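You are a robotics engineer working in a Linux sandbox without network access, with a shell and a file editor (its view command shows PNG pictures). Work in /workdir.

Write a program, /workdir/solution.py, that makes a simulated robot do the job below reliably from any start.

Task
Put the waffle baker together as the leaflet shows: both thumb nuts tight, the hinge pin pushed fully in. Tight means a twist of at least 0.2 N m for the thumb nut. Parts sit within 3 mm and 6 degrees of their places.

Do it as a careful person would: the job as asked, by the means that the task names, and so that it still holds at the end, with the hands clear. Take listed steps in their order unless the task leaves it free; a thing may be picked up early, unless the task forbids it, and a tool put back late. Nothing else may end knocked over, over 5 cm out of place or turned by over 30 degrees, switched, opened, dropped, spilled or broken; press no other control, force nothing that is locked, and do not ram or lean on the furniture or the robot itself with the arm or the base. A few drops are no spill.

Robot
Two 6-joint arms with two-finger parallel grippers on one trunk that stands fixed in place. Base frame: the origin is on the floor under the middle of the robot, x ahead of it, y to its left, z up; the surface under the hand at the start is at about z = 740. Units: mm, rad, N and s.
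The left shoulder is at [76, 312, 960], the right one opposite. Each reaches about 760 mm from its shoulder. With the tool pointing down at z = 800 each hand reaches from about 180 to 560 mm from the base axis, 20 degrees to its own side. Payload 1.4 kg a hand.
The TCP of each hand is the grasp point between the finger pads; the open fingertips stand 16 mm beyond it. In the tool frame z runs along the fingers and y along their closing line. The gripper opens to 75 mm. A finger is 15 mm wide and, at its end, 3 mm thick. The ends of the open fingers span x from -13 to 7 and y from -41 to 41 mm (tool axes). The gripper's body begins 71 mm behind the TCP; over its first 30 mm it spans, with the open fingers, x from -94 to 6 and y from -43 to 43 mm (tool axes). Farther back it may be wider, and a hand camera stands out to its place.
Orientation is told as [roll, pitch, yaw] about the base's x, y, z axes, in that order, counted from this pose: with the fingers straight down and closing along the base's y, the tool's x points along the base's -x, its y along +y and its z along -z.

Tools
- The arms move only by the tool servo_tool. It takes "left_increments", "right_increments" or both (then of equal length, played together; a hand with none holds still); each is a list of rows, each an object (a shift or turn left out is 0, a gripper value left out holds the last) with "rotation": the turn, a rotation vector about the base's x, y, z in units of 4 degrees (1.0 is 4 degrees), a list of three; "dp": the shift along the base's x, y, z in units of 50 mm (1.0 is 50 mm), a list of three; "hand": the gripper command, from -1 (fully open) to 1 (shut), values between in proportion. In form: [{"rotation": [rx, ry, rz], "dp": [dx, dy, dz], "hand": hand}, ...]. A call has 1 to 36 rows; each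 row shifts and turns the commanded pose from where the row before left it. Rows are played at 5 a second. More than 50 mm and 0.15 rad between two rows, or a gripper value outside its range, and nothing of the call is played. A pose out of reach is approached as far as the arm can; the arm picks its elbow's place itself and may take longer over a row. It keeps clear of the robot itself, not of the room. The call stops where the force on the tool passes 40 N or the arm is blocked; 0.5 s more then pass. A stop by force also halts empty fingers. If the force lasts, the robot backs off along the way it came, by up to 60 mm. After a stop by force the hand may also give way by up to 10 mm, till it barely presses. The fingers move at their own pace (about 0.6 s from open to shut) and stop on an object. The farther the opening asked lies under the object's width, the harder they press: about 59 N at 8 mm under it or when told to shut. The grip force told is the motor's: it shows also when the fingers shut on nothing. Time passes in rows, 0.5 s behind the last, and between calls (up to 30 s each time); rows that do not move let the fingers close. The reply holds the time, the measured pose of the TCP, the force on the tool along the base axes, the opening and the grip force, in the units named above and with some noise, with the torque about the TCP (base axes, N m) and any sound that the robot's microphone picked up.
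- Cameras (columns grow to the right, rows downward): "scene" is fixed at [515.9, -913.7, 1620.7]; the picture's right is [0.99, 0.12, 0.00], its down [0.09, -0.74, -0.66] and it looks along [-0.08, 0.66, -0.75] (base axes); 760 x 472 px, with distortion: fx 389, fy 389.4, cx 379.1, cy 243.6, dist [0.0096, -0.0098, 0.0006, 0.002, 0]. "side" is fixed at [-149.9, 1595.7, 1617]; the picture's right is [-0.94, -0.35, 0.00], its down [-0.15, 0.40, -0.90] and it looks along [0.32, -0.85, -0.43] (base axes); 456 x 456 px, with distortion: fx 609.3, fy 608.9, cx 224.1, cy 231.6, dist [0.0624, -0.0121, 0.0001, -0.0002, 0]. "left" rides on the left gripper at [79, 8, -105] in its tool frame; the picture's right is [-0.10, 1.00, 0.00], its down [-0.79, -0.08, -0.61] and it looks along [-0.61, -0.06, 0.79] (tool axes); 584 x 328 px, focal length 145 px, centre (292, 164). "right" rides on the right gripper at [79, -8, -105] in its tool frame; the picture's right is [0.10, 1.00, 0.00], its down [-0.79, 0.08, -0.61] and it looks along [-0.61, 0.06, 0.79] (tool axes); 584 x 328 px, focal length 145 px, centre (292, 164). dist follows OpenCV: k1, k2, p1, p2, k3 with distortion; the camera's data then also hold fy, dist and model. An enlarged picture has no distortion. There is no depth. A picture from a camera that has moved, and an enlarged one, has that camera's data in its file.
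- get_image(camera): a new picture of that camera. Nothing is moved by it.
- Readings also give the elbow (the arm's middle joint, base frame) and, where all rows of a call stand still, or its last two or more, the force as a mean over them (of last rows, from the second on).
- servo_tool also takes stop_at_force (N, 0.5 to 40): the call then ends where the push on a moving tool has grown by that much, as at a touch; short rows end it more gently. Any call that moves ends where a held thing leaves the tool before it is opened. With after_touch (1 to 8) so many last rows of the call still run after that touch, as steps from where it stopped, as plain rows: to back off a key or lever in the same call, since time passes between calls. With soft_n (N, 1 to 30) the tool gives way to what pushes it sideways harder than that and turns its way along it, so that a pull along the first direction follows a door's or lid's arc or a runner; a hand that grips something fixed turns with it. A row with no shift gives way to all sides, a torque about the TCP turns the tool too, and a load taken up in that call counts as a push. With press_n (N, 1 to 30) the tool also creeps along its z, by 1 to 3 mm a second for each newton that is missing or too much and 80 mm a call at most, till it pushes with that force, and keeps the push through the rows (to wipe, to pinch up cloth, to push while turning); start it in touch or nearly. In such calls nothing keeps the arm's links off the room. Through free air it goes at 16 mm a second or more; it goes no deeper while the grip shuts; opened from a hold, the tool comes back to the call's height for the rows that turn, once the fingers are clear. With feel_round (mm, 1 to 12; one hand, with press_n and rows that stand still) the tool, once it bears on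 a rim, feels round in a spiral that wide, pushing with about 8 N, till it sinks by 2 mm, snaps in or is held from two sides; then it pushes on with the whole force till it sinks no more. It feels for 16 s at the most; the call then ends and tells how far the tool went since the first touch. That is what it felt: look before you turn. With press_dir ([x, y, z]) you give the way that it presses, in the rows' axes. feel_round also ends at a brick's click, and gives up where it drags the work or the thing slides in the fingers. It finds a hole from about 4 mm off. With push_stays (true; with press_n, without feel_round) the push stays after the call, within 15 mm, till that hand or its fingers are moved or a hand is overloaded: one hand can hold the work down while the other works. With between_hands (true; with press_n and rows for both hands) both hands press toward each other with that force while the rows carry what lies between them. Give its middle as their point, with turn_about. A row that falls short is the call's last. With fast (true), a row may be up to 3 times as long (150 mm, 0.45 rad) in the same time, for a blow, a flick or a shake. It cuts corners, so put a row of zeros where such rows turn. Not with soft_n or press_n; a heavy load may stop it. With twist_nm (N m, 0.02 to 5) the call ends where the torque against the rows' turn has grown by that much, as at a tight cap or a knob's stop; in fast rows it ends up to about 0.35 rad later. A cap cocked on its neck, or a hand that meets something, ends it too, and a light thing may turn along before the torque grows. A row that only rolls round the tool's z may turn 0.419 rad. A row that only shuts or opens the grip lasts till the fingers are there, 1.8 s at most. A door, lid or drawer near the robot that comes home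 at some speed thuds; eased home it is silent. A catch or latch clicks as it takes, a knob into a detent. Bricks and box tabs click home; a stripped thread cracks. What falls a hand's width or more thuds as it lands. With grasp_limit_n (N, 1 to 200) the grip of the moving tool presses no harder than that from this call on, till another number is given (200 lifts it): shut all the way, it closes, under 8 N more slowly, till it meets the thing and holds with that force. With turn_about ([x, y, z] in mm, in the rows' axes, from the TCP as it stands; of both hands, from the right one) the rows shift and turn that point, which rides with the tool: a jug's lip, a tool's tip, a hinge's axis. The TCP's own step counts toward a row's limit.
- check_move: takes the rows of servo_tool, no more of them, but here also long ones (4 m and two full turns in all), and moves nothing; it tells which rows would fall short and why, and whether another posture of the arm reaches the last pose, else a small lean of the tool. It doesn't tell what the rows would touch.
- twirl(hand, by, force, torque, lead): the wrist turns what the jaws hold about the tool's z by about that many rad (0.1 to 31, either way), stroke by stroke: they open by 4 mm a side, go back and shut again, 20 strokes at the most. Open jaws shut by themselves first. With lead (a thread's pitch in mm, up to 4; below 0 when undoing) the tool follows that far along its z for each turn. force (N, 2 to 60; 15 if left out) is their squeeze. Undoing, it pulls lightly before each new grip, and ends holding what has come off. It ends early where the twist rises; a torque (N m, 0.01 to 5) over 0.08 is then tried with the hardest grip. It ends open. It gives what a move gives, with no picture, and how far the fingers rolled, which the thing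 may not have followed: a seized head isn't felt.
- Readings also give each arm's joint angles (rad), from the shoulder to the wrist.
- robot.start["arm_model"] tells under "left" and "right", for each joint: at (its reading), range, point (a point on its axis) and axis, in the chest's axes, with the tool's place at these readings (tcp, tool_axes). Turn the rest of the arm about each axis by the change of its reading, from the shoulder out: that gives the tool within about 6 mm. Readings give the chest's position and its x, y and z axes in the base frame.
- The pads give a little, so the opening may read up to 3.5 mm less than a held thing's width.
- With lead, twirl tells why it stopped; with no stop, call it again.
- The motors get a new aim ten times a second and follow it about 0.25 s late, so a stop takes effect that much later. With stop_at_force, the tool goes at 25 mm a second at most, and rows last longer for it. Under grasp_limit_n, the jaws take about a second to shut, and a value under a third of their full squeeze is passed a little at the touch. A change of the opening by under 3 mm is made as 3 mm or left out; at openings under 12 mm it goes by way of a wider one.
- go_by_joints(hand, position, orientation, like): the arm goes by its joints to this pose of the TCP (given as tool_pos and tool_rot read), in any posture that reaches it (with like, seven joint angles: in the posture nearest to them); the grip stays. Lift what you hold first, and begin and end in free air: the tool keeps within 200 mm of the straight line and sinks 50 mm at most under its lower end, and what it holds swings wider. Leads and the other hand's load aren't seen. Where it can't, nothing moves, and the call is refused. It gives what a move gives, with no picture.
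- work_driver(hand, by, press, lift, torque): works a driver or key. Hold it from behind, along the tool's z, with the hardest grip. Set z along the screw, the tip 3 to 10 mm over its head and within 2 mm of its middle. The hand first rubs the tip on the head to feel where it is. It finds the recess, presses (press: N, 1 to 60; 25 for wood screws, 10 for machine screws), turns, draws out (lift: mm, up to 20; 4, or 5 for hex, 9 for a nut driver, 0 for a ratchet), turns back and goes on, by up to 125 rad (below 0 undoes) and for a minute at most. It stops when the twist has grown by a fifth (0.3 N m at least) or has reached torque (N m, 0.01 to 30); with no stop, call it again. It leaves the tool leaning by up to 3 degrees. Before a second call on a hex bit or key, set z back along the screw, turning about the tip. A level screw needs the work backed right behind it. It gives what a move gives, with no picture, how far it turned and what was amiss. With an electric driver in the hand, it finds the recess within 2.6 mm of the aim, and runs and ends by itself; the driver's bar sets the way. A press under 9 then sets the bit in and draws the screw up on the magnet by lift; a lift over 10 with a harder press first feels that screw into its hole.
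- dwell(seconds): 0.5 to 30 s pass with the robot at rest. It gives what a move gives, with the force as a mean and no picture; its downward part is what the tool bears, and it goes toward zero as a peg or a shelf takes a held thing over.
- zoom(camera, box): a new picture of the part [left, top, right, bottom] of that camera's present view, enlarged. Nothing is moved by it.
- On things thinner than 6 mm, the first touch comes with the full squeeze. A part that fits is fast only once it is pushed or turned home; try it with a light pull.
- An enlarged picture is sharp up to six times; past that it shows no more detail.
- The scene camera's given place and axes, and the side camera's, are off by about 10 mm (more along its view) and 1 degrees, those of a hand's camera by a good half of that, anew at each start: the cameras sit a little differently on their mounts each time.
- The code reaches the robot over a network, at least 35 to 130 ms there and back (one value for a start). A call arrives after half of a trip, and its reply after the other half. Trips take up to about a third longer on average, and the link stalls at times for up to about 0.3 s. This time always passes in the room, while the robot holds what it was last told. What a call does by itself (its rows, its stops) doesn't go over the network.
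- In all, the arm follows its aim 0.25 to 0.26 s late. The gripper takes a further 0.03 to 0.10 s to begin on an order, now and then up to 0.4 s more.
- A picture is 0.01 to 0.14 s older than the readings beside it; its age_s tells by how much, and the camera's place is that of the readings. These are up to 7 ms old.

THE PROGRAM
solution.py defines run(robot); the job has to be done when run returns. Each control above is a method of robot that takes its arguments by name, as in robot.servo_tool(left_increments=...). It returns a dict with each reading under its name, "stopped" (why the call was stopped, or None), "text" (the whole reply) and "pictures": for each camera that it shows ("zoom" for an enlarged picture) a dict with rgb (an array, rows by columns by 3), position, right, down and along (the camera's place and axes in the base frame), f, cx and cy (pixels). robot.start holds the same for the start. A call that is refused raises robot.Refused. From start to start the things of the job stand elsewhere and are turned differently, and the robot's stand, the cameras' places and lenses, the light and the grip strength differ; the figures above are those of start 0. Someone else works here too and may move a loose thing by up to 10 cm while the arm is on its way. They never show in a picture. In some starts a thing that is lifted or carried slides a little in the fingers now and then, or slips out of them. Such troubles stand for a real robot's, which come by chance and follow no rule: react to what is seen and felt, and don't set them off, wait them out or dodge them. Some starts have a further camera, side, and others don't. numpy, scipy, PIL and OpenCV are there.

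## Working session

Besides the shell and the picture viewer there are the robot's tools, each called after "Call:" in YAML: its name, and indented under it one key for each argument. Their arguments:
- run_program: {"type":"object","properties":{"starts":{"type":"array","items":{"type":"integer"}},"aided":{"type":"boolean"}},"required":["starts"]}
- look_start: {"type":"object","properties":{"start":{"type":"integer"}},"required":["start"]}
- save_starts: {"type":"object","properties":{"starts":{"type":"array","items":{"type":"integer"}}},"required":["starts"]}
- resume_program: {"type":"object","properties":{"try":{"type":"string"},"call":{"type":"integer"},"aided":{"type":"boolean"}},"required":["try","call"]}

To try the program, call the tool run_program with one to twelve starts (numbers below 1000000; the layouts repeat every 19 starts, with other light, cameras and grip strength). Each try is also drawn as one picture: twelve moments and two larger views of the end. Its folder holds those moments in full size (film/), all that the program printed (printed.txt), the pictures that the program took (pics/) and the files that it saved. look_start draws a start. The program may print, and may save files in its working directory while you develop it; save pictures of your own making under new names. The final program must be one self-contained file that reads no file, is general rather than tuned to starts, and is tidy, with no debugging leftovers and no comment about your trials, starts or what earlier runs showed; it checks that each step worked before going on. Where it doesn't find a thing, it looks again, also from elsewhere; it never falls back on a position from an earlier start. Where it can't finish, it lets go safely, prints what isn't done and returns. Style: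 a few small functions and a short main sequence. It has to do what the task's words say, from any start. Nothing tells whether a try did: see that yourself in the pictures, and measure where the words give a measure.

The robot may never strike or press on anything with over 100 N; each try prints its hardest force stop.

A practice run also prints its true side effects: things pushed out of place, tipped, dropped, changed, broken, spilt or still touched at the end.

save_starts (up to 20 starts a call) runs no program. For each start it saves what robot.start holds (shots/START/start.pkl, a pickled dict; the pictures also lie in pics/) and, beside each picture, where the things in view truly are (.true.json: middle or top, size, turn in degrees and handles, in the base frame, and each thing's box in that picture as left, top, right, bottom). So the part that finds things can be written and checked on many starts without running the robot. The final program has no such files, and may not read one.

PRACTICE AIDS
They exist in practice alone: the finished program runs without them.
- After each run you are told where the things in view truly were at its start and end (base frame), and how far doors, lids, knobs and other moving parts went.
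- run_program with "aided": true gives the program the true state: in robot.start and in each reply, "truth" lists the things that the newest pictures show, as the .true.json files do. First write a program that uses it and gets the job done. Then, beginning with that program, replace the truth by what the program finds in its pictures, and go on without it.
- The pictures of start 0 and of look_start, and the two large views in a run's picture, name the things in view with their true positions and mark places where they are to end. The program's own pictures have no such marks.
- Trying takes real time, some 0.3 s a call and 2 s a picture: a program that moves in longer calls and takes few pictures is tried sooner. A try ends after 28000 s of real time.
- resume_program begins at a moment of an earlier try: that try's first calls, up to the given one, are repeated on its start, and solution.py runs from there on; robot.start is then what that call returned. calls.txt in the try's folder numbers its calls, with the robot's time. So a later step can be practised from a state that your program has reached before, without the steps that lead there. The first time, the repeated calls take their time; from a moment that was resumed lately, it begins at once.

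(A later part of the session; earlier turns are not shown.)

View /workdir/v/m0.png

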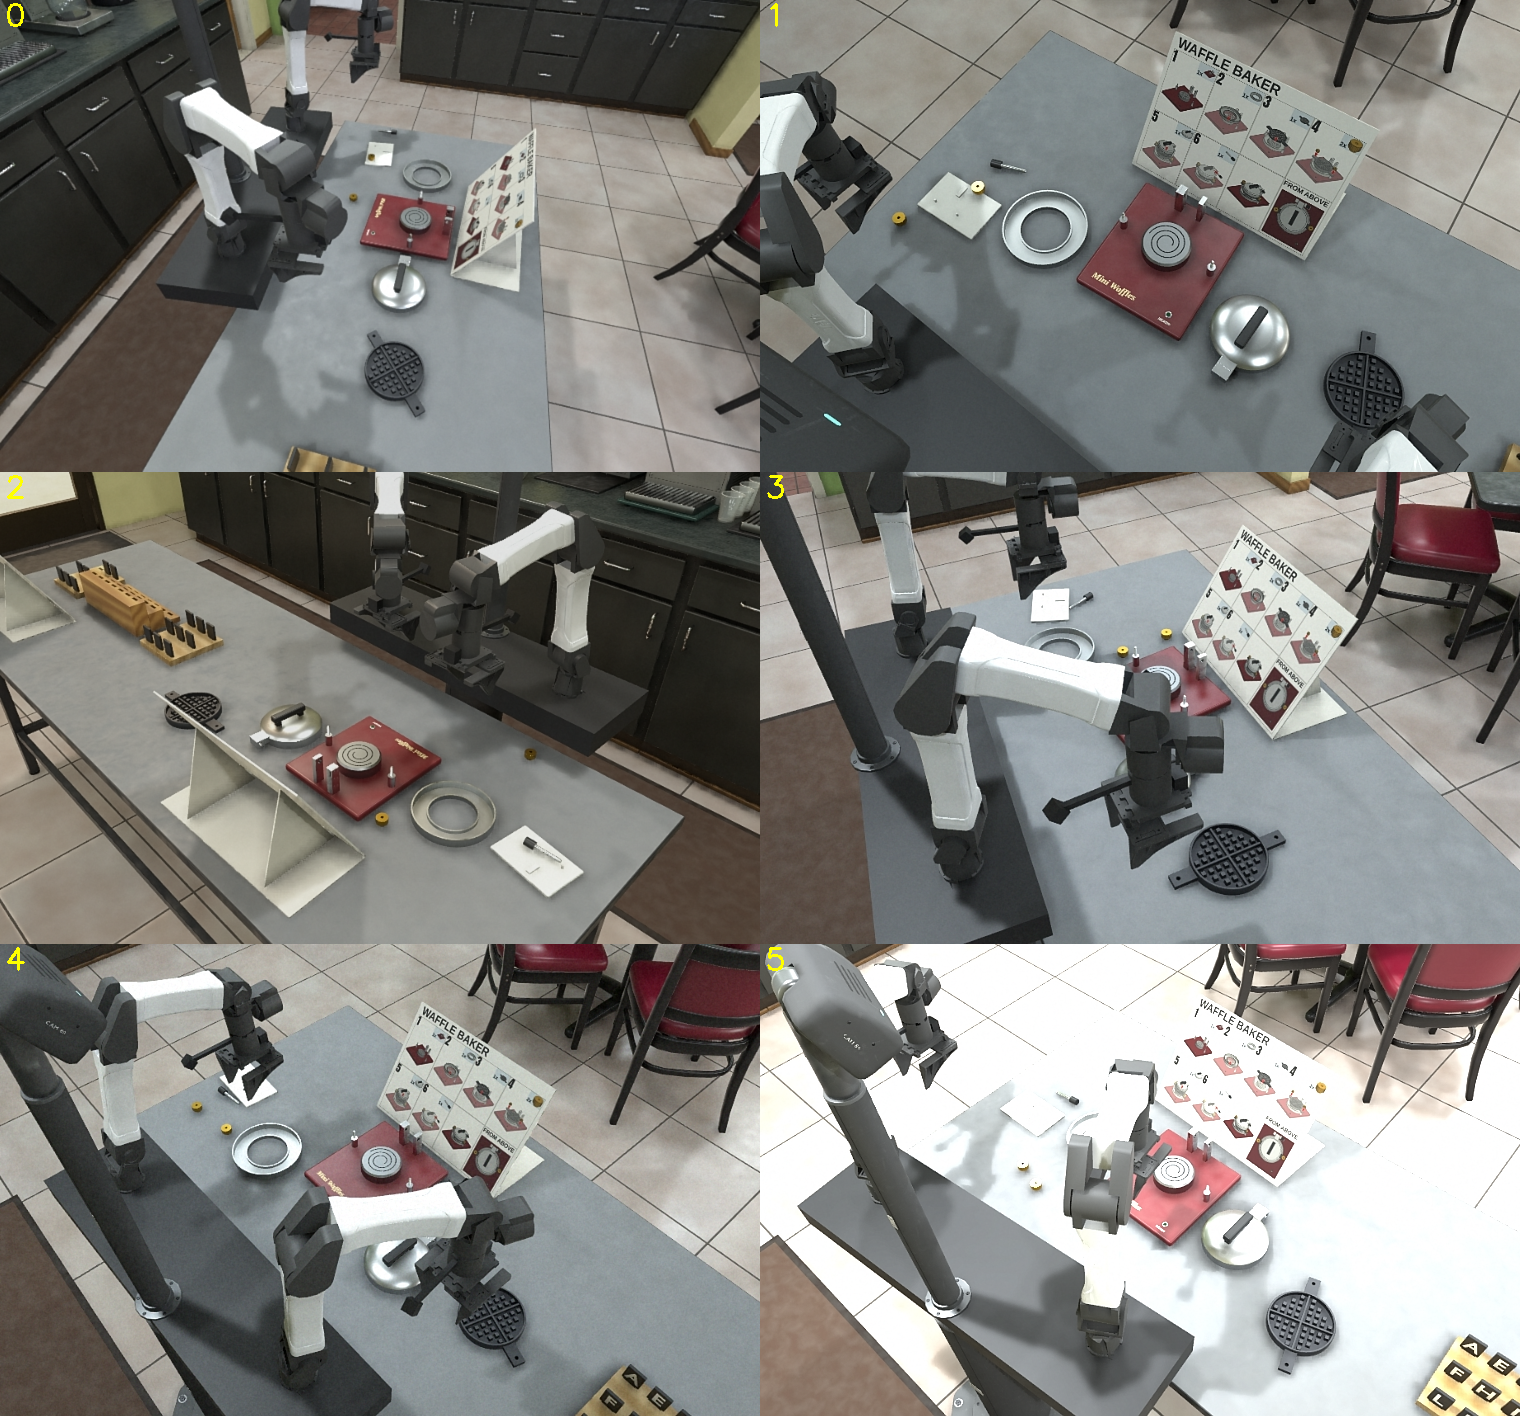

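View /workdir/v/m6.png

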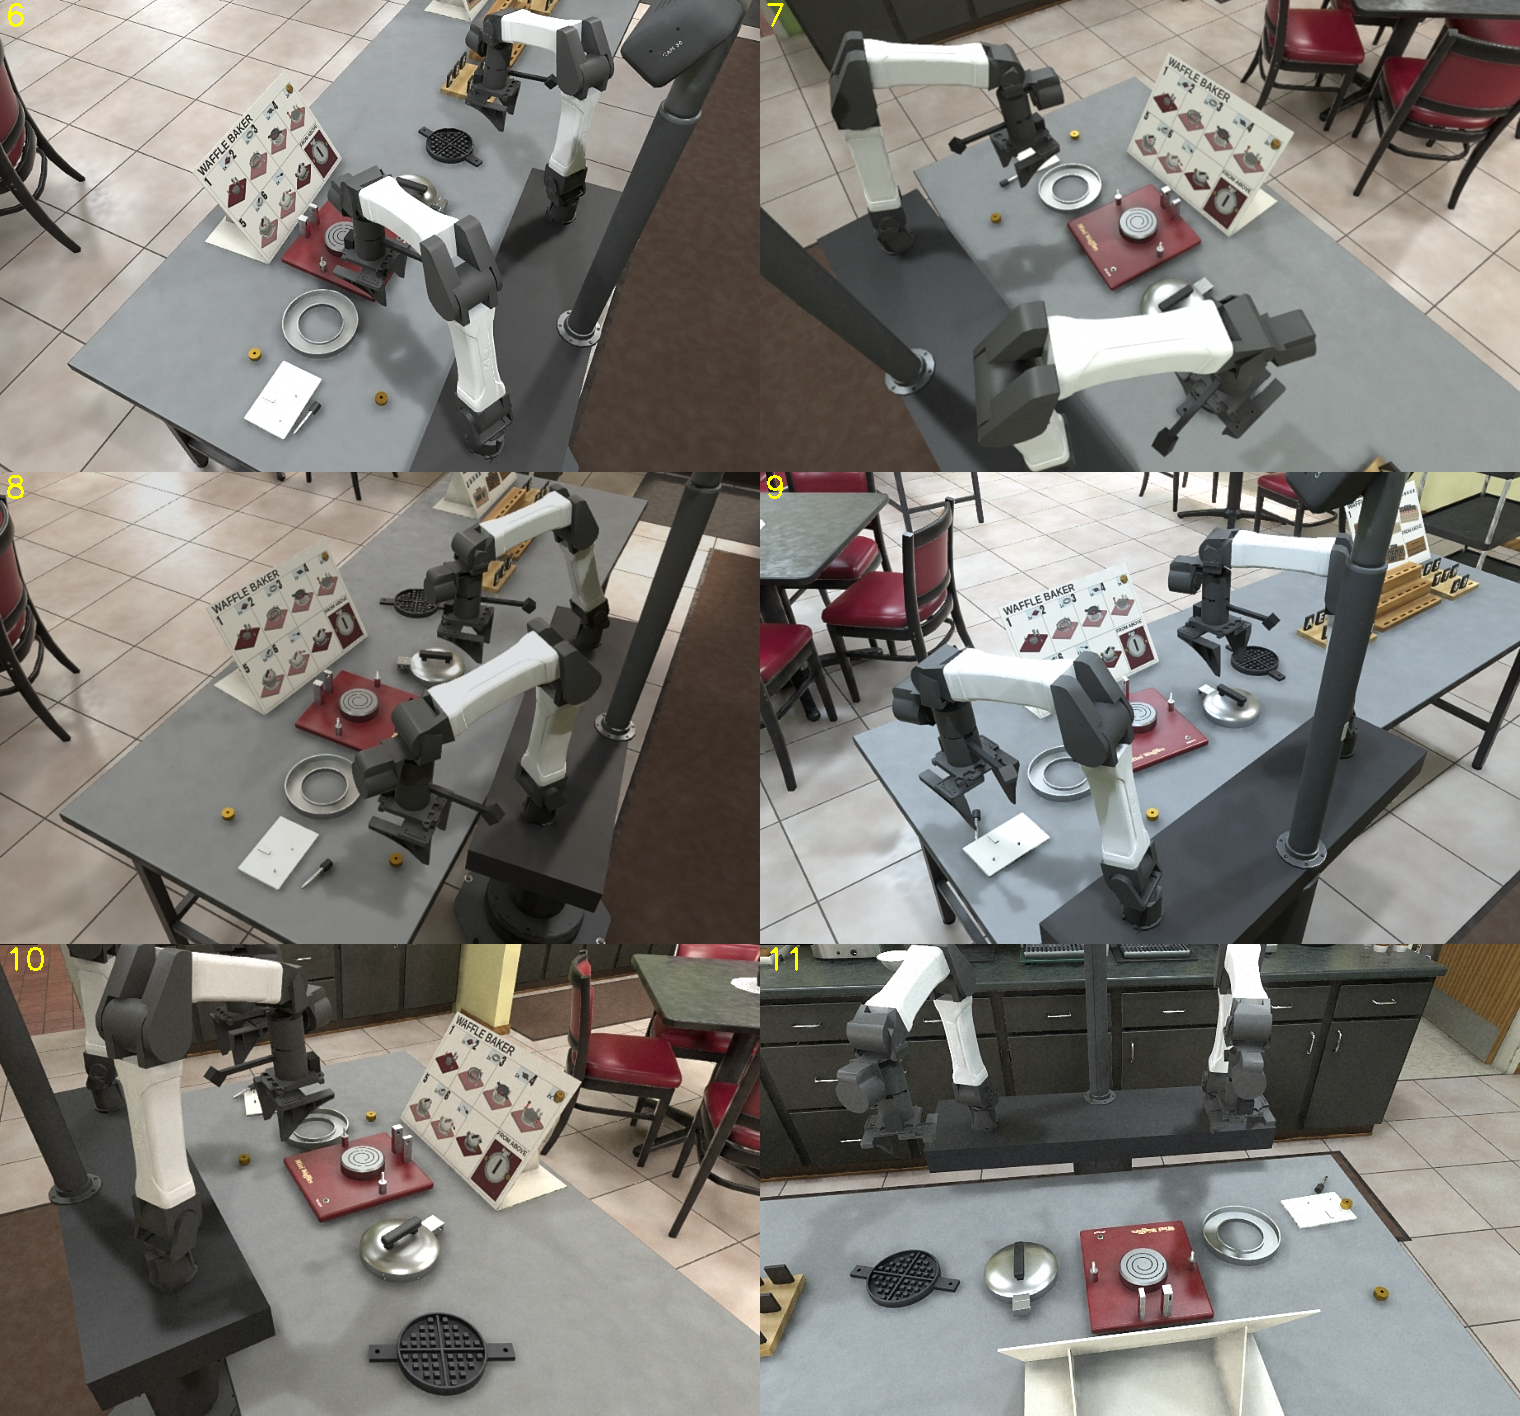

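View /workdir/v/m12.png

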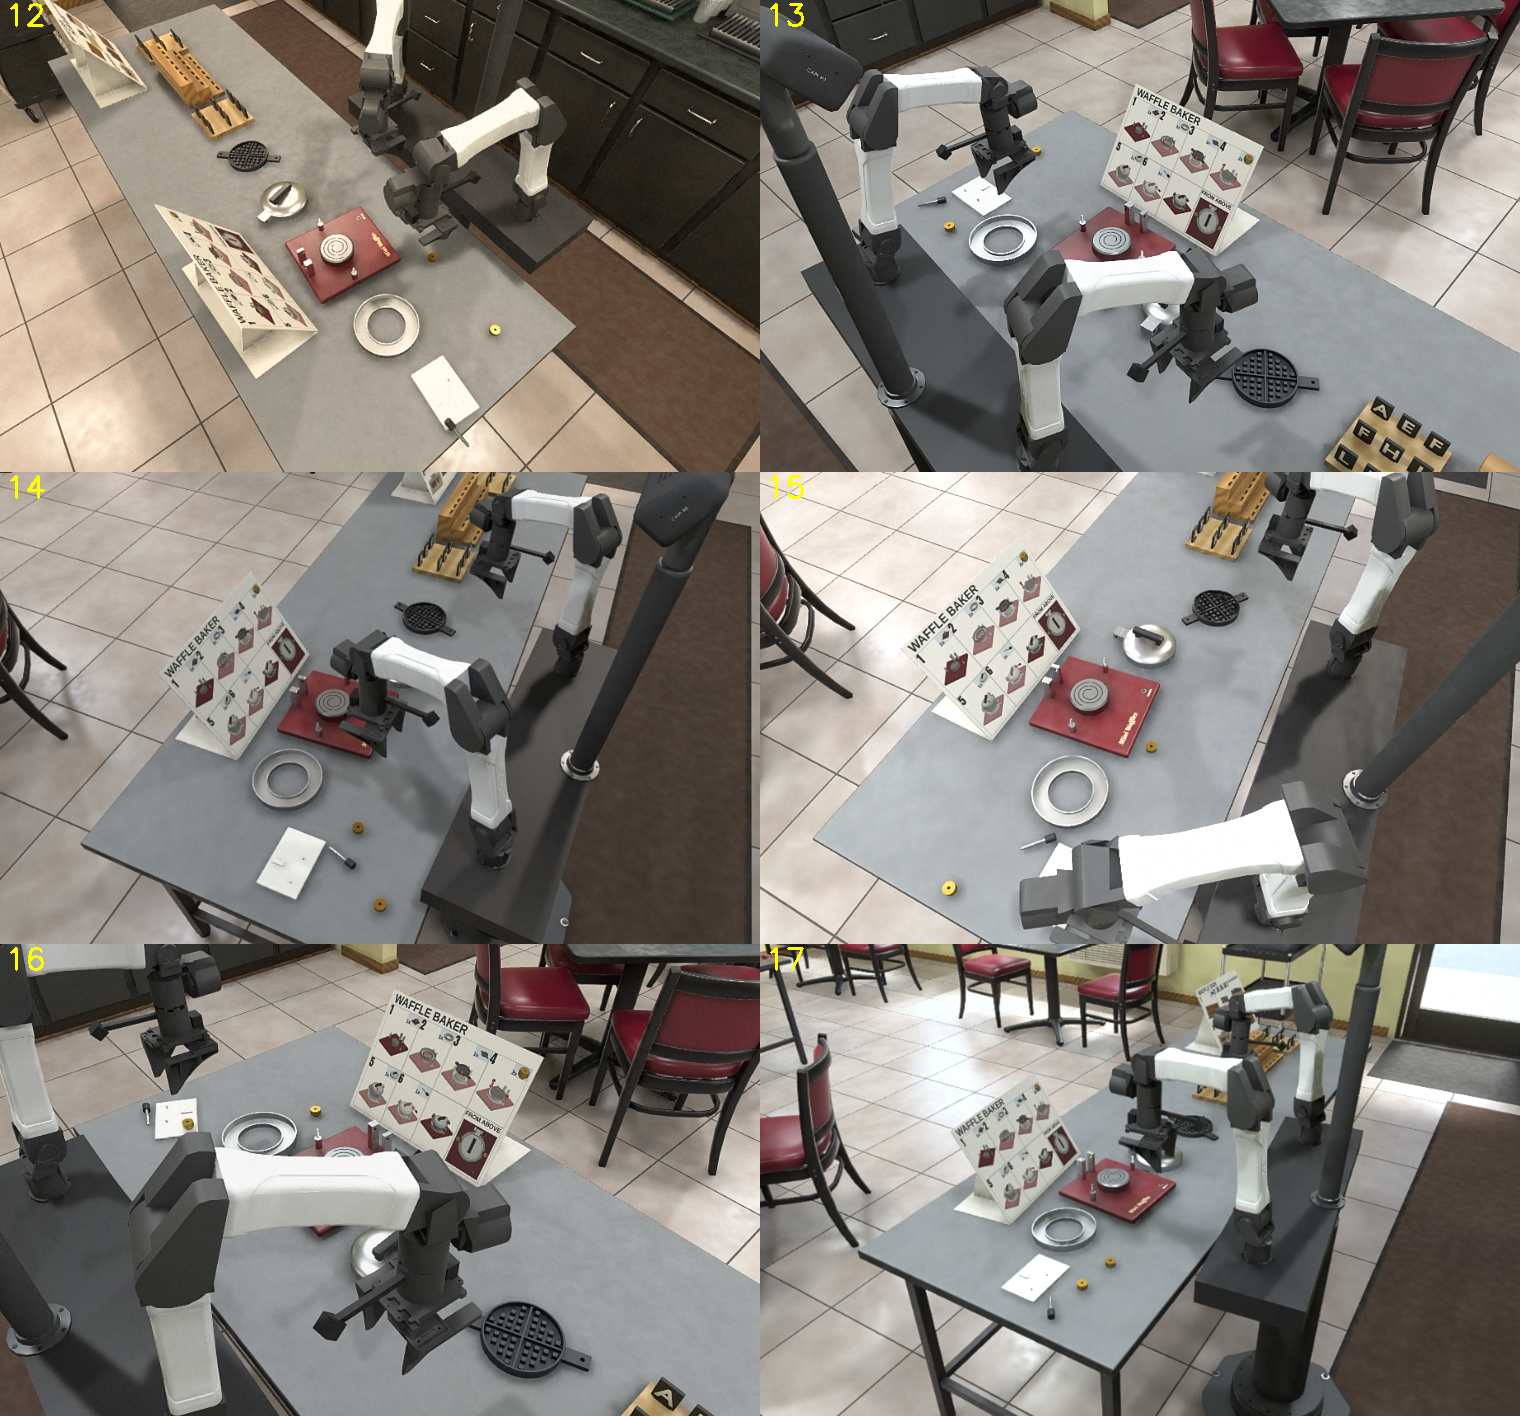

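```bash
cd /workdir; cat > truth.py <<'E'
import json,glob,pickle
def things(s):
    out={}
    for f in glob.glob(f'/workdir/shots/{s}/pics/*.true.json'):
        for t in json.load(open(f))['things']:
            out[(t['name'],tuple(t['centre']))]=t
    return list(out.values())
if __name__=='__main__':
  for s in range(19):
    st=pickle.load(open(f'shots/{s}/start.pkl','rb'))
    print('==',s,list(st['pictures']),st['pictures']['scene']['position'],st['chest position'],st['left_tool_pos'],st['right_tool_pos'])
    T=things(s)
    main=['waffle baker base','drip ring','waffle grid','waffle baker lid','hinge pin','thumb nut','small parts board']
    for n in main:
        for t in T:
            if t['name']==n: print('  ',n[-10:],[int(a) for a in t['centre']],[int(a) for a in t['size']],int(t['yaw']),t['tilt'] or '')
    print('   other',{t['name'] for t in T if t['name'] not in main})
E
python3 truth.py
```

```text
== 0 ['scene', 'right', 'left', 'side'] [ 515.9 -913.7 1620.7] [-0.1, 0.0, 960.1] [243.1, 481.3, 990.9] [275.7, -439.3, 1013.4]
   baker base [512, -29, 784] [236, 268, 89] -96 
   drip ring [553, 239, 750] [174, 174, 20] 163 
   affle grid [515, -516, 749] [226, 140, 18] 127 
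    baker lid [503, -263, 770] [150, 182, 61] -5 
   hinge pin [375, 512, 747] [78, 17, 17] -6 5
   thumb nut [311, 72, 749] [26, 26, 19] 34 
   thumb nut [339, 303, 757] [26, 26, 19] 85 
   arts board [364, 351, 748] [150, 100, 16] -88 
   other {'letter f tile', 'letter l tile', 'letter a tile'}
== 1 ['scene', 'right', 'left', 'side'] [  87.6 -221.2 1893.1] [0.2, 0.1, 959.9] [195.0, 522.6, 967.9] [303.2, -386.6, 961.6]
   baker base [562, 92, 784] [236, 268, 89] -84 
   drip ring [468, 320, 750] [174, 174, 20] -81 
   affle grid [576, -355, 749] [226, 140, 18] 23 
    baker lid [521, -133, 770] [150, 182, 61] 91 
   hinge pin [534, 486, 747] [78, 17, 17] 115 5
   thumb nut [451, 492, 757] [26, 26, 19] -172 
   thumb nut [299, 570, 749] [26, 26, 19] 100 
   arts board [401, 502, 748] [150, 100, 16] -86 
   other {'letter h tile', 'letter f tile', 'letter l tile'}
== 2 ['scene', 'right', 'left', 'side'] [1247.   894.  1685.6] [-0.1, 0.0, 960.0] [323.2, 227.7, 967.7] [270.9, -39.6, 967.9]
   baker base [501, 76, 784] [236, 268, 89] -89 
   drip ring [471, 313, 750] [174, 174, 20] -89 
   affle grid [666, -379, 749] [226, 140, 18] 93 
    baker lid [547, -153, 770] [150, 182, 61] -93 
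   hinge pin [430, 504, 755] [78, 17, 17] -82 5
   thumb nut [199, 314, 749] [26, 26, 19] -15 
   thumb nut [593, 228, 749] [26, 26, 19] -3 
   arts board [449, 503, 748] [150, 100, 16] -98 
   other set()
== 3 ['scene', 'right', 'left', 'side'] [ 124.5 -948.5 1734.1] [-0.0, 0.0, 960.0] [306.6, 249.5, 992.4] [289.2, -424.2, 967.7]
   baker base [536, 68, 784] [236, 268, 89] -80 
   drip ring [385, 305, 750] [174, 174, 20] -84 
   affle grid [495, -383, 749] [226, 140, 18] -177 
    baker lid [453, -169, 770] [150, 182, 61] -88 
   hinge pin [502, 498, 747] [78, 17, 17] 22 45
   thumb nut [527, 240, 749] [26, 26, 19] 180 
   thumb nut [654, 265, 749] [26, 26, 19] 78 
   arts board [422, 516, 748] [150, 100, 16] -107 
   other {'letter m tile', 'letter f tile', 'letter a tile', 'tile holder', 'letter h tile', 'letter l tile'}
== 4 ['scene', 'right', 'left', 'side'] [-152.2 -741.7 1971.2] [-0.2, -0.1, 959.8] [361.1, 278.3, 968.2] [289.9, -419.3, 991.4]
   baker base [534, 9, 784] [236, 268, 89] -91 
   drip ring [386, 254, 750] [174, 174, 20] -8 
   affle grid [451, -433, 749] [226, 140, 18] -110 
    baker lid [415, -207, 770] [150, 182, 61] -91 
   hinge pin [430, 487, 747] [78, 17, 17] 96 5
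   thumb nut [341, 506, 749] [26, 26, 19] 21 
   thumb nut [351, 383, 749] [26, 26, 19] -165 
   arts board [496, 492, 748] [150, 100, 16] -95 
   other {'letter h tile', 'letter f tile', 'letter l tile', 'letter a tile'}
== 5 ['scene', 'right', 'left', 'side'] [-311.3 -665.3 1981.5] [-0.1, 0.0, 959.8] [288.0, 420.6, 966.5] [288.1, -169.4, 994.3]
   baker base [507, -148, 784] [236, 268, 89] -97 
   drip ring [532, 79, 750] [174, 174, 20] -99 
   affle grid [363, -572, 749] [226, 140, 18] -169 
    baker lid [478, -359, 770] [150, 182, 61] -97 
   hinge pin [601, 252, 747] [78, 17, 17] -92 5
   thumb nut [320, 114, 749] [26, 26, 19] 23 
   thumb nut [347, 181, 749] [26, 26, 19] 8 
   arts board [504, 290, 748] [150, 100, 16] -96 
   other set()
== 6 ['scene', 'right', 'left', 'side'] [  46.5  750.8 1898.3] [-0.1, 0.1, 960.0] [312.7, 118.5, 967.7] [253.8, -472.1, 966.8]
   baker base [521, -85, 784] [236, 268, 89] -94 
   drip ring [487, 142, 750] [174, 174, 20] -93 
   affle grid [421, -554, 749] [226, 140, 18] 160 
    baker lid [437, -314, 770] [150, 182, 61] 89 
   hinge pin [407, 357, 747] [78, 17, 17] -102 5
   thumb nut [283, 258, 749] [26, 26, 19] 17 
   thumb nut [580, 275, 749] [26, 26, 19] -72 
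   arts board [473, 337, 748] [150, 100, 16] -93 
   other {'letter f tile', 'letter l tile'}
== 7 ['scene', 'right', 'left', 'side'] [  82.3 -497.4 1667.1] [0.1, -0.2, 959.9] [333.4, 212.5, 967.7] [292.0, -414.0, 966.3]
   baker base [528, 38, 784] [236, 268, 89] -99 
   drip ring [500, 276, 750] [174, 174, 20] -96 
   affle grid [420, -373, 749] [226, 140, 18] 177 
    baker lid [474, -189, 770] [150, 182, 61] -95 
   hinge pin [397, 416, 747] [78, 17, 17] -176 5
   thumb nut [285, 314, 749] [26, 26, 19] -68 
   thumb nut [638, 445, 749] [26, 26, 19] 152 
   arts board [500, 467, 748] [150, 100, 16] -95 
   other {'letter m tile', 'letter f tile', 'letter a tile', 'letter e tile', 'tile holder', 'letter h tile', 'letter l tile'}
== 8 ['scene', 'right', 'left', 'side'] [  57.6 1128.4 1840.7] [0.1, 0.2, 960.1] [212.6, 510.8, 968.4] [272.4, -18.4, 968.1]
   baker base [527, 68, 784] [236, 268, 89] -95 
   drip ring [520, 316, 750] [174, 174, 20] -96 
   affle grid [577, -454, 749] [226, 140, 18] -166 
    baker lid [434, -173, 770] [150, 182, 61] -76 
   hinge pin [436, 527, 747] [78, 17, 17] -111 5
   thumb nut [675, 468, 749] [26, 26, 19] 106 
   thumb nut [301, 439, 749] [26, 26, 19] 167 
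   arts board [531, 506, 748] [150, 100, 16] -97 
   other set()
== 9 ['scene', 'right', 'left', 'side'] [-385.1  761.5 1745.6] [-0.1, 0.1, 960.0] [290.9, 415.1, 1009.8] [283.1, -175.9, 1028.4]
   baker base [507, -142, 784] [236, 268, 89] -105 
   drip ring [511, 97, 750] [174, 174, 20] -96 
   affle grid [504, -612, 749] [226, 140, 18] 171 
    baker lid [418, -377, 770] [150, 182, 61] -92 
   hinge pin [517, 337, 747] [78, 17, 17] -34 5
   thumb nut [649, 172, 749] [26, 26, 19] -88 
   thumb nut [274, 53, 749] [26, 26, 19] -130 
   arts board [433, 320, 748] [150, 100, 16] -91 
   other set()
== 10 ['scene', 'right', 'left', 'side'] [  58.4 -942.5 1457.6] [0.2, 0.1, 959.8] [307.7, 129.8, 999.1] [302.0, -141.6, 968.0]
   baker base [490, -80, 784] [236, 268, 89] -94 
   drip ring [492, 148, 750] [174, 174, 20] -96 
   affle grid [384, -556, 749] [226, 140, 18] -29 
    baker lid [461, -330, 770] [150, 182, 61] -79 
   hinge pin [401, 420, 753] [78, 17, 17] 11 11
   thumb nut [289, 97, 749] [26, 26, 19] 177 
   thumb nut [644, 124, 749] [26, 26, 19] -162 
   arts board [432, 360, 748] [150, 100, 16] -106 
   other set()
== 11 ['scene', 'right', 'left', 'side'] [1206.7  -98.7 1557.6] [0.1, -0.0, 959.9] [305.7, 251.7, 967.7] [296.2, -403.3, 965.0]
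   baker base [503, 35, 784] [236, 268, 89] -89 
   drip ring [421, 274, 750] [174, 174, 20] -78 
   affle grid [452, -448, 749] [226, 140, 18] 72 
    baker lid [486, -211, 770] [150, 182, 61] -88 
   hinge pin [266, 541, 747] [78, 17, 17] -42 5
   thumb nut [363, 554, 757] [26, 26, 19] -105 
   thumb nut [624, 502, 749] [26, 26, 19] -80 
   arts board [358, 488, 748] [150, 100, 16] -84 
   other {'letter m tile', 'letter f tile', 'letter a tile', 'tile holder', 'letter h tile', 'letter l tile'}
== 12 ['scene', 'right', 'left', 'side'] [ 832.1  627.6 1790.8] [-0.0, 0.1, 960.1] [353.7, 232.4, 967.8] [266.5, -59.4, 967.7]
   baker base [517, 33, 784] [236, 268, 89] -95 
   drip ring [555, 295, 750] [174, 174, 20] -91 
   affle grid [551, -504, 749] [226, 140, 18] 137 
    baker lid [570, -242, 770] [150, 182, 61] -72 
   hinge pin [587, 604, 748] [78, 17, 17] -82 25
   thumb nut [338, 482, 749] [26, 26, 19] -119 
   thumb nut [317, 212, 749] [26, 26, 19] -132 
   arts board [547, 515, 748] [150, 100, 16] -96 
   other set()
== 13 ['scene', 'right', 'left', 'side'] [-162.9 -818.1 1903.3] [-0.0, -0.1, 960.0] [357.2, 299.3, 967.9] [304.9, -381.1, 965.5]
   baker base [540, 107, 784] [236, 268, 89] -81 
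   drip ring [370, 328, 750] [174, 174, 20] -170 
   affle grid [559, -398, 749] [226, 140, 18] 131 
    baker lid [537, -123, 770] [150, 182, 61] 102 
   hinge pin [303, 590, 747] [78, 17, 17] -28 5
   thumb nut [288, 461, 749] [26, 26, 19] 143 
   thumb nut [656, 590, 749] [26, 26, 19] -18 
   arts board [423, 526, 748] [150, 100, 16] -84 
   other {'letter f tile', 'letter l tile'}
== 14 ['scene', 'right', 'left', 'side'] [  29.4  878.5 1938.2] [-0.0, 0.1, 959.9] [341.3, 199.3, 967.9] [290.0, -417.0, 966.3]
   baker base [578, 28, 784] [236, 268, 89] -84 
   drip ring [589, 276, 750] [174, 174, 20] -179 
   affle grid [527, -441, 749] [226, 140, 18] -13 
    baker lid [511, -210, 770] [150, 182, 61] -95 
   hinge pin [369, 399, 747] [78, 17, 17] 165 5
   thumb nut [367, 321, 749] [26, 26, 19] 180 
   thumb nut [240, 462, 749] [26, 26, 19] 169 
   arts board [464, 459, 748] [150, 100, 16] -86 
   other {'letter f tile', 'letter l tile'}
== 15 ['scene', 'right', 'left', 'side'] [ 212.6  564.6 1748. ] [0.1, -0.1, 960.0] [271.9, 449.7, 966.7] [249.4, -474.2, 967.1]
   baker base [590, -26, 784] [236, 268, 89] -87 
   drip ring [534, 213, 750] [174, 174, 20] -92 
   affle grid [427, -489, 749] [226, 140, 18] -126 
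    baker lid [562, -266, 770] [150, 182, 61] -93 
   hinge pin [539, 346, 747] [78, 17, 17] -137 90
   thumb nut [651, 504, 749] [26, 26, 19] -135 
   thumb nut [410, 33, 749] [26, 26, 19] 138 
   arts board [451, 403, 748] [150, 100, 16] -91 
   other {'letter f tile', 'letter l tile'}
== 16 ['scene', 'right', 'left', 'side'] [  35.4 -701.6 1618.1] [-0.0, -0.1, 960.0] [320.3, 309.8, 993.4] [301.4, -390.5, 965.2]
   baker base [567, 96, 784] [236, 268, 89] -90 
   drip ring [504, 326, 750] [174, 174, 20] -88 
   affle grid [575, -422, 749] [226, 140, 18] -63 
    baker lid [525, -146, 770] [150, 182, 61] -83 
   hinge pin [331, 579, 747] [78, 17, 17] 70 90
   thumb nut [664, 328, 749] [26, 26, 19] 88 
   thumb nut [389, 464, 757] [26, 26, 19] -94 
   arts board [383, 523, 748] [150, 100, 16] -114 
   other {'letter f tile', 'letter l tile'}
== 17 ['scene', 'right', 'left', 'side'] [-161.6 1468.  1811.3] [-0.0, 0.2, 959.8] [315.2, 236.8, 1023.3] [289.6, -423.0, 967.6]
   baker base [546, 23, 784] [236, 268, 89] -100 
   drip ring [595, 260, 750] [174, 174, 20] -97 
   affle grid [480, -447, 749] [226, 140, 18] -25 
    baker lid [520, -200, 770] [150, 182, 61] -97 
   hinge pin [479, 532, 747] [78, 17, 17] 123 5
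   thumb nut [443, 442, 749] [26, 26, 19] -99 
   thumb nut [417, 339, 749] [26, 26, 19] 139 
   arts board [565, 455, 748] [150, 100, 16] -97 
   other {'letter m tile', 'letter f tile', 'letter a tile', 'tile holder', 'letter h tile', 'letter l tile'}
== 18 ['scene', 'right', 'left', 'side'] [ 229.9 -374.9 1905.5] [-0.0, -0.0, 960.0] [298.2, 149.1, 968.1] [263.2, -456.4, 1013.4]
   baker base [508, -19, 784] [236, 268, 89] -86 
   drip ring [434, 203, 750] [174, 174, 20] -85 
   affle grid [532, -507, 749] [226, 140, 18] -56 
    baker lid [442, -260, 770] [150, 182, 61] -79 
   hinge pin [290, 219, 747] [78, 17, 17] 70 5
   thumb nut [286, 121, 749] [26, 26, 19] 35 
   thumb nut [560, 363, 749] [26, 26, 19] -104 
   arts board [393, 394, 748] [150, 100, 16] -85 
   other {'letter l tile'}
```

```bash
cd /workdir; cat > solution.py <<'E'
import numpy as np
def run(robot):
    for box in ([370,20,630,270],[400,30,510,130],[440,50,550,150],[500,70,620,200],[370,110,480,210],[430,130,540,240],[480,160,590,270],[310,170,500,340],[390,170,470,290],[440,280,540,390],[555,320,655,440],[230,180,340,280],[120,140,280,250]):
        r=robot.zoom(camera='scene',box=box)
        print(r['text'], {k:(v.shape if k=='rgb' else v) for k,v in r['pictures']['zoom'].items()})
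    r=robot.zoom(camera='left',box=[200,50,400,200])
    print(r['text'], {k:(v.shape if k=='rgb' else v) for k,v in r['pictures']['zoom'].items()})
    r=robot.zoom(camera='left',box=[0,0,584,328])
    print(r['text'], {k:(v.shape if k=='rgb' else v) for k,v in r['pictures']['zoom'].items()})
    r=robot.get_image(camera='left')
    print(r.keys(), r['text'])
    r=robot.servo_tool(left_increments=[{'dp':[0,0,0.5]}])
    print(r.keys(), r['text'], r['pictures'].keys(), r.get('truth'))
E
```

```text
(no output)
```

Call:
run_program:
  starts: [1]
  aided: true

```text
start 1: the program ran to its end; ended at 2 s after 17 calls; force stops 0; side effects: none; picture: runs/002_start1/film.png
truly, at the start (base frame, mm): waffle baker base middle [562.0, 92.0, 784.0], turned -84.0 degrees; drip ring middle [468.0, 320.0, 750.0], turned -81.0 degrees; waffle grid middle [576.0, -355.0, 749.0], turned 23.0 degrees; waffle baker lid middle [521.0, -133.0, 770.0], turned 91.0 degrees; hinge pin middle [534.0, 486.0, 747.0], turned 115.0 degrees; thumb nut middle [451.0, 492.0, 757.0], turned -172.0 degrees; thumb nut middle [299.0, 570.0, 749.0], turned 100.0 degrees; small parts board middle [401.0, 502.0, 748.0], turned -86.0 degrees; letter l tile middle [493.0, -645.0, 775.0], turned -86.0 degrees; letter f tile middle [563.0, -639.0, 775.0], turned -86.0 degrees; letter l tile middle [498.0, -701.0, 775.0], turned -86.0 degrees; letter h tile middle [567.0, -695.0, 775.0], turned -86.0 degrees
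truly, at the end (base frame, mm): waffle baker base middle [562.0, 92.0, 784.0], turned -84.0 degrees; drip ring middle [468.0, 320.0, 750.0], turned -81.0 degrees; waffle grid middle [576.0, -355.0, 749.0], turned 23.0 degrees; waffle baker lid middle [521.0, -133.0, 770.0], turned 91.0 degrees; hinge pin middle [534.0, 486.0, 747.0], turned 115.0 degrees; thumb nut middle [451.0, 492.0, 757.0], turned -172.0 degrees; thumb nut middle [299.0, 570.0, 749.0], turned 100.0 degrees; small parts board middle [401.0, 502.0, 748.0], turned -86.0 degrees; letter l tile middle [493.0, -645.0, 775.0], turned -86.0 degrees; letter f tile middle [563.0, -639.0, 775.0], turned -86.0 degrees; letter l tile middle [498.0, -701.0, 775.0], turned -86.0 degrees; letter h tile middle [567.0, -695.0, 775.0], turned -86.0 degrees
tures']) clock: 1.8
left_tool_pos: [194.5, 521.8, 991.5]
left_tool_rot: [0.007, 0.007, 0.002]
left_wrist_force: [-1.5, -1.9, -2.9]
left_torque: [0.04, -0.04, -0.01]
left_width: 75.1
left_grasp_force: 0.1
left_joint angles: [-0.887, 0.047, 0.0, 1.733, 1.361, 1.581, -0.887]
left_elbow: [80.1, 325.0, 1224.1]
right_tool_pos: [303.2, -386.7, 961.6]
right_tool_rot: [-0.009, 0.005, -0.002]
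right_wrist_force: [0.2, -0.8, -0.4]
right_torque: [-0.01, 0.05, 0.0]
right_width: 75.1
right_grasp_force: 0.1
right_joint angles: [-0.288, 0.112, 0.0, 1.782, 1.251, 1.581, -0.286]
right_elbow: [107.0, -313.9, 1222.0]
left joints allow a turn about the tool's z of: [1.047, -3.142]
chest position: [0.2, 0.1, 959.9]
chest axes: [[1.0, 0.0, 0.0], [0.0, 1.0, 0.0], [0.0, 0.0, 1.0]] dict_keys([]) [{'name': 'waffle baker base', 'centre': [562.0, 92.0, 784.0], 'size': [236.0, 268.0, 89.0], 'yaw': -84.0, 'tilt': 0, 'foot_top_z': [740.0, 829.0]}, {'name': 'drip ring', 'centre': [468.0, 320.0, 750.0], 'size': [174.0, 174.0, 20.0], 'yaw': -81.0, 'tilt': 0, 'foot_top_z': [740.0, 760.0]}, {'name': 'waffle grid', 'centre': [576.0, -355.0, 749.0], 'size': [226.0, 140.0, 18.0], 'yaw': 23.0, 'tilt': 0, 'foot_top_z': [740.0, 758.0]}, {'name': 'waffle baker lid', 'centre': [521.0, -133.0, 770.0], 'size': [150.0, 182.0, 61.0], 'yaw': 91.0, 'tilt': 0, 'foot_top_z': [740.0, 801.0]}, {'name': 'hinge pin', 'centre': [534.0, 486.0, 747.0], 'size': [78.0, 17.0, 17.0], 'yaw': 115.0, 'tilt': 5, 'foot_top_z': [735.0, 758.0]}, {'name': 'thumb nut', 'centre': [451.0, 492.0, 757.0], 'size': [26.0, 26.0, 19.0], 'yaw': -172.0, 'tilt': 0, 'foot_top_z': [748.0, 767.0]}, {'name': 'thumb nut', 'centre': [299.0, 570.0, 749.0], 'size': [26.0, 26.0, 19.0], 'yaw': 100.0, 'tilt': 0, 'foot_top_z': [740.0, 759.0]}, {'name': 'small parts board', 'centre': [401.0, 502.0, 748.0], 'size': [150.0, 100.0, 16.0], 'yaw': -86.0, 'tilt': 0, 'foot_top_z': [740.0, 756.0]}, {'name': 'letter l tile', 'centre': [493.0, -645.0, 775.0], 'size': [38.0, 7.0, 59.0], 'yaw': -86.0, 'tilt': 0, 'foot_top_z': [746.0, 805.0]}, {'name': 'letter f tile', 'centre': [563.0, -639.0, 775.0], 'size': [38.0, 7.0, 59.0], 'yaw': -86.0, 'tilt': 0, 'foot_top_z':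 [746.0, 805.0]}, {'name': 'letter l tile', 'centre': [498.0, -701.0, 775.0], 'size': [38.0, 7.0, 59.0], 'yaw': -86.0, 'tilt': 0, 'foot_top_z': [746.0, 805.0]}, {'name': 'letter h tile', 'centre': [567.0, -695.0, 775.0], 'size': [38.0, 7.0, 59.0], 'yaw': -86.0, 'tilt': 0, 'foot_top_z': [746.0, 805.0]}]
```

```bash
cd /workdir; ls runs/002_start1 runs/002_start1/pics; head -c 2500 runs/002_start1/printed.txt; cat runs/002_start1/calls.txt; python3 -c "
import cv2,glob
for f in sorted(glob.glob('runs/002_start1/pics/*.png')): print(f,cv2.imread(f).shape)"
```

```text
runs/002_start1:
calls.txt
film
film.png
pics
printed.txt
solution.py

runs/002_start1/pics:
000_left.json
000_left.png
000_right.json
000_right.png
000_scene.json
000_scene.png
000_side.json
000_side.png
001_zoom.json
001_zoom.png
002_zoom.json
002_zoom.png
003_zoom.json
003_zoom.png
004_zoom.json
004_zoom.png
005_zoom.json
005_zoom.png
006_zoom.json
006_zoom.png
007_zoom.json
007_zoom.png
008_zoom.json
008_zoom.png
009_zoom.json
009_zoom.png
010_zoom.json
010_zoom.png
011_zoom.json
011_zoom.png
012_zoom.json
012_zoom.png
013_zoom.json
013_zoom.png
014_zoom.json
014_zoom.png
015_zoom.json
015_zoom.png
016_left.json
016_left.png
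1.89 times; it has an f, cx and cy of its own {'position': array([  87.6, -221.2, 1893.1]), 'right': array([ 0.6044, -0.7967,  0.    ]), 'down': array([-0.7055, -0.5353, -0.4645]), 'along': array([ 0.37  ,  0.2807, -0.8856]), 'f': 1214.1, 'cx': 152.0, 'cy': 422.6, 'age_s': 0.126, 'rgb': (473, 760, 3)}
4.73 times; it has an f, cx and cy of its own {'position': array([  87.6, -221.2, 1893.1]), 'right': array([ 0.6044, -0.7967,  0.    ]), 'down': array([-0.7055, -0.5353, -0.4645]), 'along': array([ 0.37  ,  0.2807, -0.8856]), 'f': 3033.6, 'cx': 21.9, 'cy': 1009.0, 'age_s': 0.11, 'rgb': (473, 760, 3)}
4.73 times; it has an f, cx and cy of its own {'position': array([  87.6, -221.2, 1893.1]), 'right': array([ 0.6044, -0.7967,  0.    ]), 'down': array([-0.7055, -0.5353, -0.4645]), 'along': array([ 0.37  ,  0.2807, -0.8856]), 'f': 3033.6, 'cx': -166.9, 'cy': 914.3, 'age_s': 0.113, 'rgb': (473, 760, 3)}
3.64 times; it has an f, cx and cy of its own {'position': array([  87.6, -221.2, 1893.1]), 'right': array([ 0.6044, -0.7967,  0.    ]), 'down': array([-0.7055, -0.5353, -0.4645]), 'along': array([ 0.37  ,  0.2807, -0.8856]), 'f': 2336.4, 'cx': -277.0, 'cy': 631.0, 'age_s': 0.14, 'rgb': (473, 760, 3)}
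4.73 times; it has an f, cx and cy of its own {'position': array([  87.6, -221.2, 1893.1]), 'right': array([ 0.6044, -0.7967,  0.    ]), 'down': array([-0.7055, -0.5353, -0.4645]), 'along': array([ 0.37  ,  0.2807, -0.8856]), 'f': 3031.1, 'cx': 163.5, 'cy': 631.0, 'age_s': 0.11, 'rgb': (473, 760, 3)}
4.30 times; it has an f, cx and cy of its own {'position': array([  87.6, -221.2, 1893.1]), 'right': array([ 0.6044, -0.7967,  0.    ]), 'down': array([-0.7055, -0.5353, -0.4645]), 'along': array([ 0.37  ,  0.2807, -0.8856]), 'f': 2760.6, 'cx': -75.0, 'cy': 488.1, 'age_s': 0.137, 'rgb': (473, 760, 3)}
4.30 times; it has an f, cx and cy of its own {'position': array([  87.6, -221.2, 1893.1]), 'right': array([ 0.6044, -0.7967,  0.    ]), 'down': array([-0.7055, -0.5353, -0.4645]), 'along': array([ 0.37  ,  0.2807, -0.8856]), 'f': 2760.6, 'cx': -289.5, 'cy': 359.1, 'age_s': 0.117, 'rgb': (473, 760, 3)}
2.78 times; it has an f, cx and cy of its own {'position': array([  87.6, -221.2, 1893.1]), 'right': array([ 0.6044, -0.7967,  0.    ]), 'down': array([-0.7055, -0.5353, -0.4645]), 'along': array([ 0.37  ,  0.2807, -0.8856]), 'f': 1784.6, 'cx': 308.1, 'cy': 204.6, 'age_s': 0.111, 'rgb': (473, 760, 3)}
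3.94 times; it has an f, cx and cy of its own {'position': array([  87.6, -21 0.1 s zoom
2 0.1 s zoom
3 0.2 s zoom
4 0.2 s zoom
5 0.3 s zoom
6 0.4 s zoom
7 0.5 s zoom
8 0.5 s zoom
9 0.6 s zoom
10 0.6 s zoom
11 0.7 s zoom
12 0.8 s zoom
13 0.8 s zoom
14 0.9 s zoom
15 1.0 s zoom
16 1.0 s get_image
17 1.8 s servo_tool
runs/002_start1/pics/000_left.png (328, 584, 3)
runs/002_start1/pics/000_right.png (328, 584, 3)
runs/002_start1/pics/000_scene.png (472, 760, 3)
runs/002_start1/pics/000_side.png (456, 456, 3)
runs/002_start1/pics/001_zoom.png (473, 760, 3)
runs/002_start1/pics/002_zoom.png (473, 760, 3)
runs/002_start1/pics/003_zoom.png (473, 760, 3)
runs/002_start1/pics/004_zoom.png (473, 760, 3)
runs/002_start1/pics/005_zoom.png (473, 760, 3)
runs/002_start1/pics/006_zoom.png (473, 760, 3)
runs/002_start1/pics/007_zoom.png (473, 760, 3)
runs/002_start1/pics/008_zoom.png (473, 760, 3)
runs/002_start1/pics/009_zoom.png (473, 760, 3)
runs/002_start1/pics/010_zoom.png (473, 760, 3)
runs/002_start1/pics/011_zoom.png (473, 760, 3)
runs/002_start1/pics/012_zoom.png (473, 760, 3)
runs/002_start1/pics/013_zoom.png (473, 760, 3)
runs/002_start1/pics/014_zoom.png (328, 584, 3)
runs/002_start1/pics/015_zoom.png (328, 584, 3)
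runs/002_start1/pics/016_left.png (328, 584, 3)
```

```bash
cd /workdir; cat > mont.py <<'E'
import cv2,numpy as np,sys
def mont(files,out,cols=2,scale=1.0,label=True):
    ims=[cv2.imread(f) if isinstance(f,str) else f for f in files]
    if scale!=1: ims=[cv2.resize(i,None,fx=scale,fy=scale,interpolation=cv2.INTER_AREA if scale<1 else cv2.INTER_CUBIC) for i in ims]
    W=max(i.shape[1] for i in ims);H=max(i.shape[0] for i in ims)
    rows=(len(ims)+cols-1)//cols
    M=np.zeros((H*rows,W*cols,3),np.uint8)
    for j,i in enumerate(ims):
        if i.ndim==2: i=cv2.cvtColor(i,cv2.COLOR_GRAY2BGR)
        y,x=(j//cols)*H,(j%cols)*W
        M[y:y+i.shape[0],x:x+i.shape[1]]=i
        if label and isinstance(files[j],str): cv2.putText(M,files[j].split('/')[-1][:-4],(x+3,y+14),0,.45,(0,255,255),1)
    cv2.imwrite(out,M)
if __name__=='__main__':
    mont(sys.argv[4:],sys.argv[1],int(sys.argv[2]),float(sys.argv[3]))
E
P=runs/002_start1/pics; python3 mont.py v/a.png 2 1 $P/00[2-7]_zoom.png;  python3 mont.py v/b.png 2 1 $P/00[89]_zoom.png $P/01[0-3]_zoom.png
```

```text
(no output)
```

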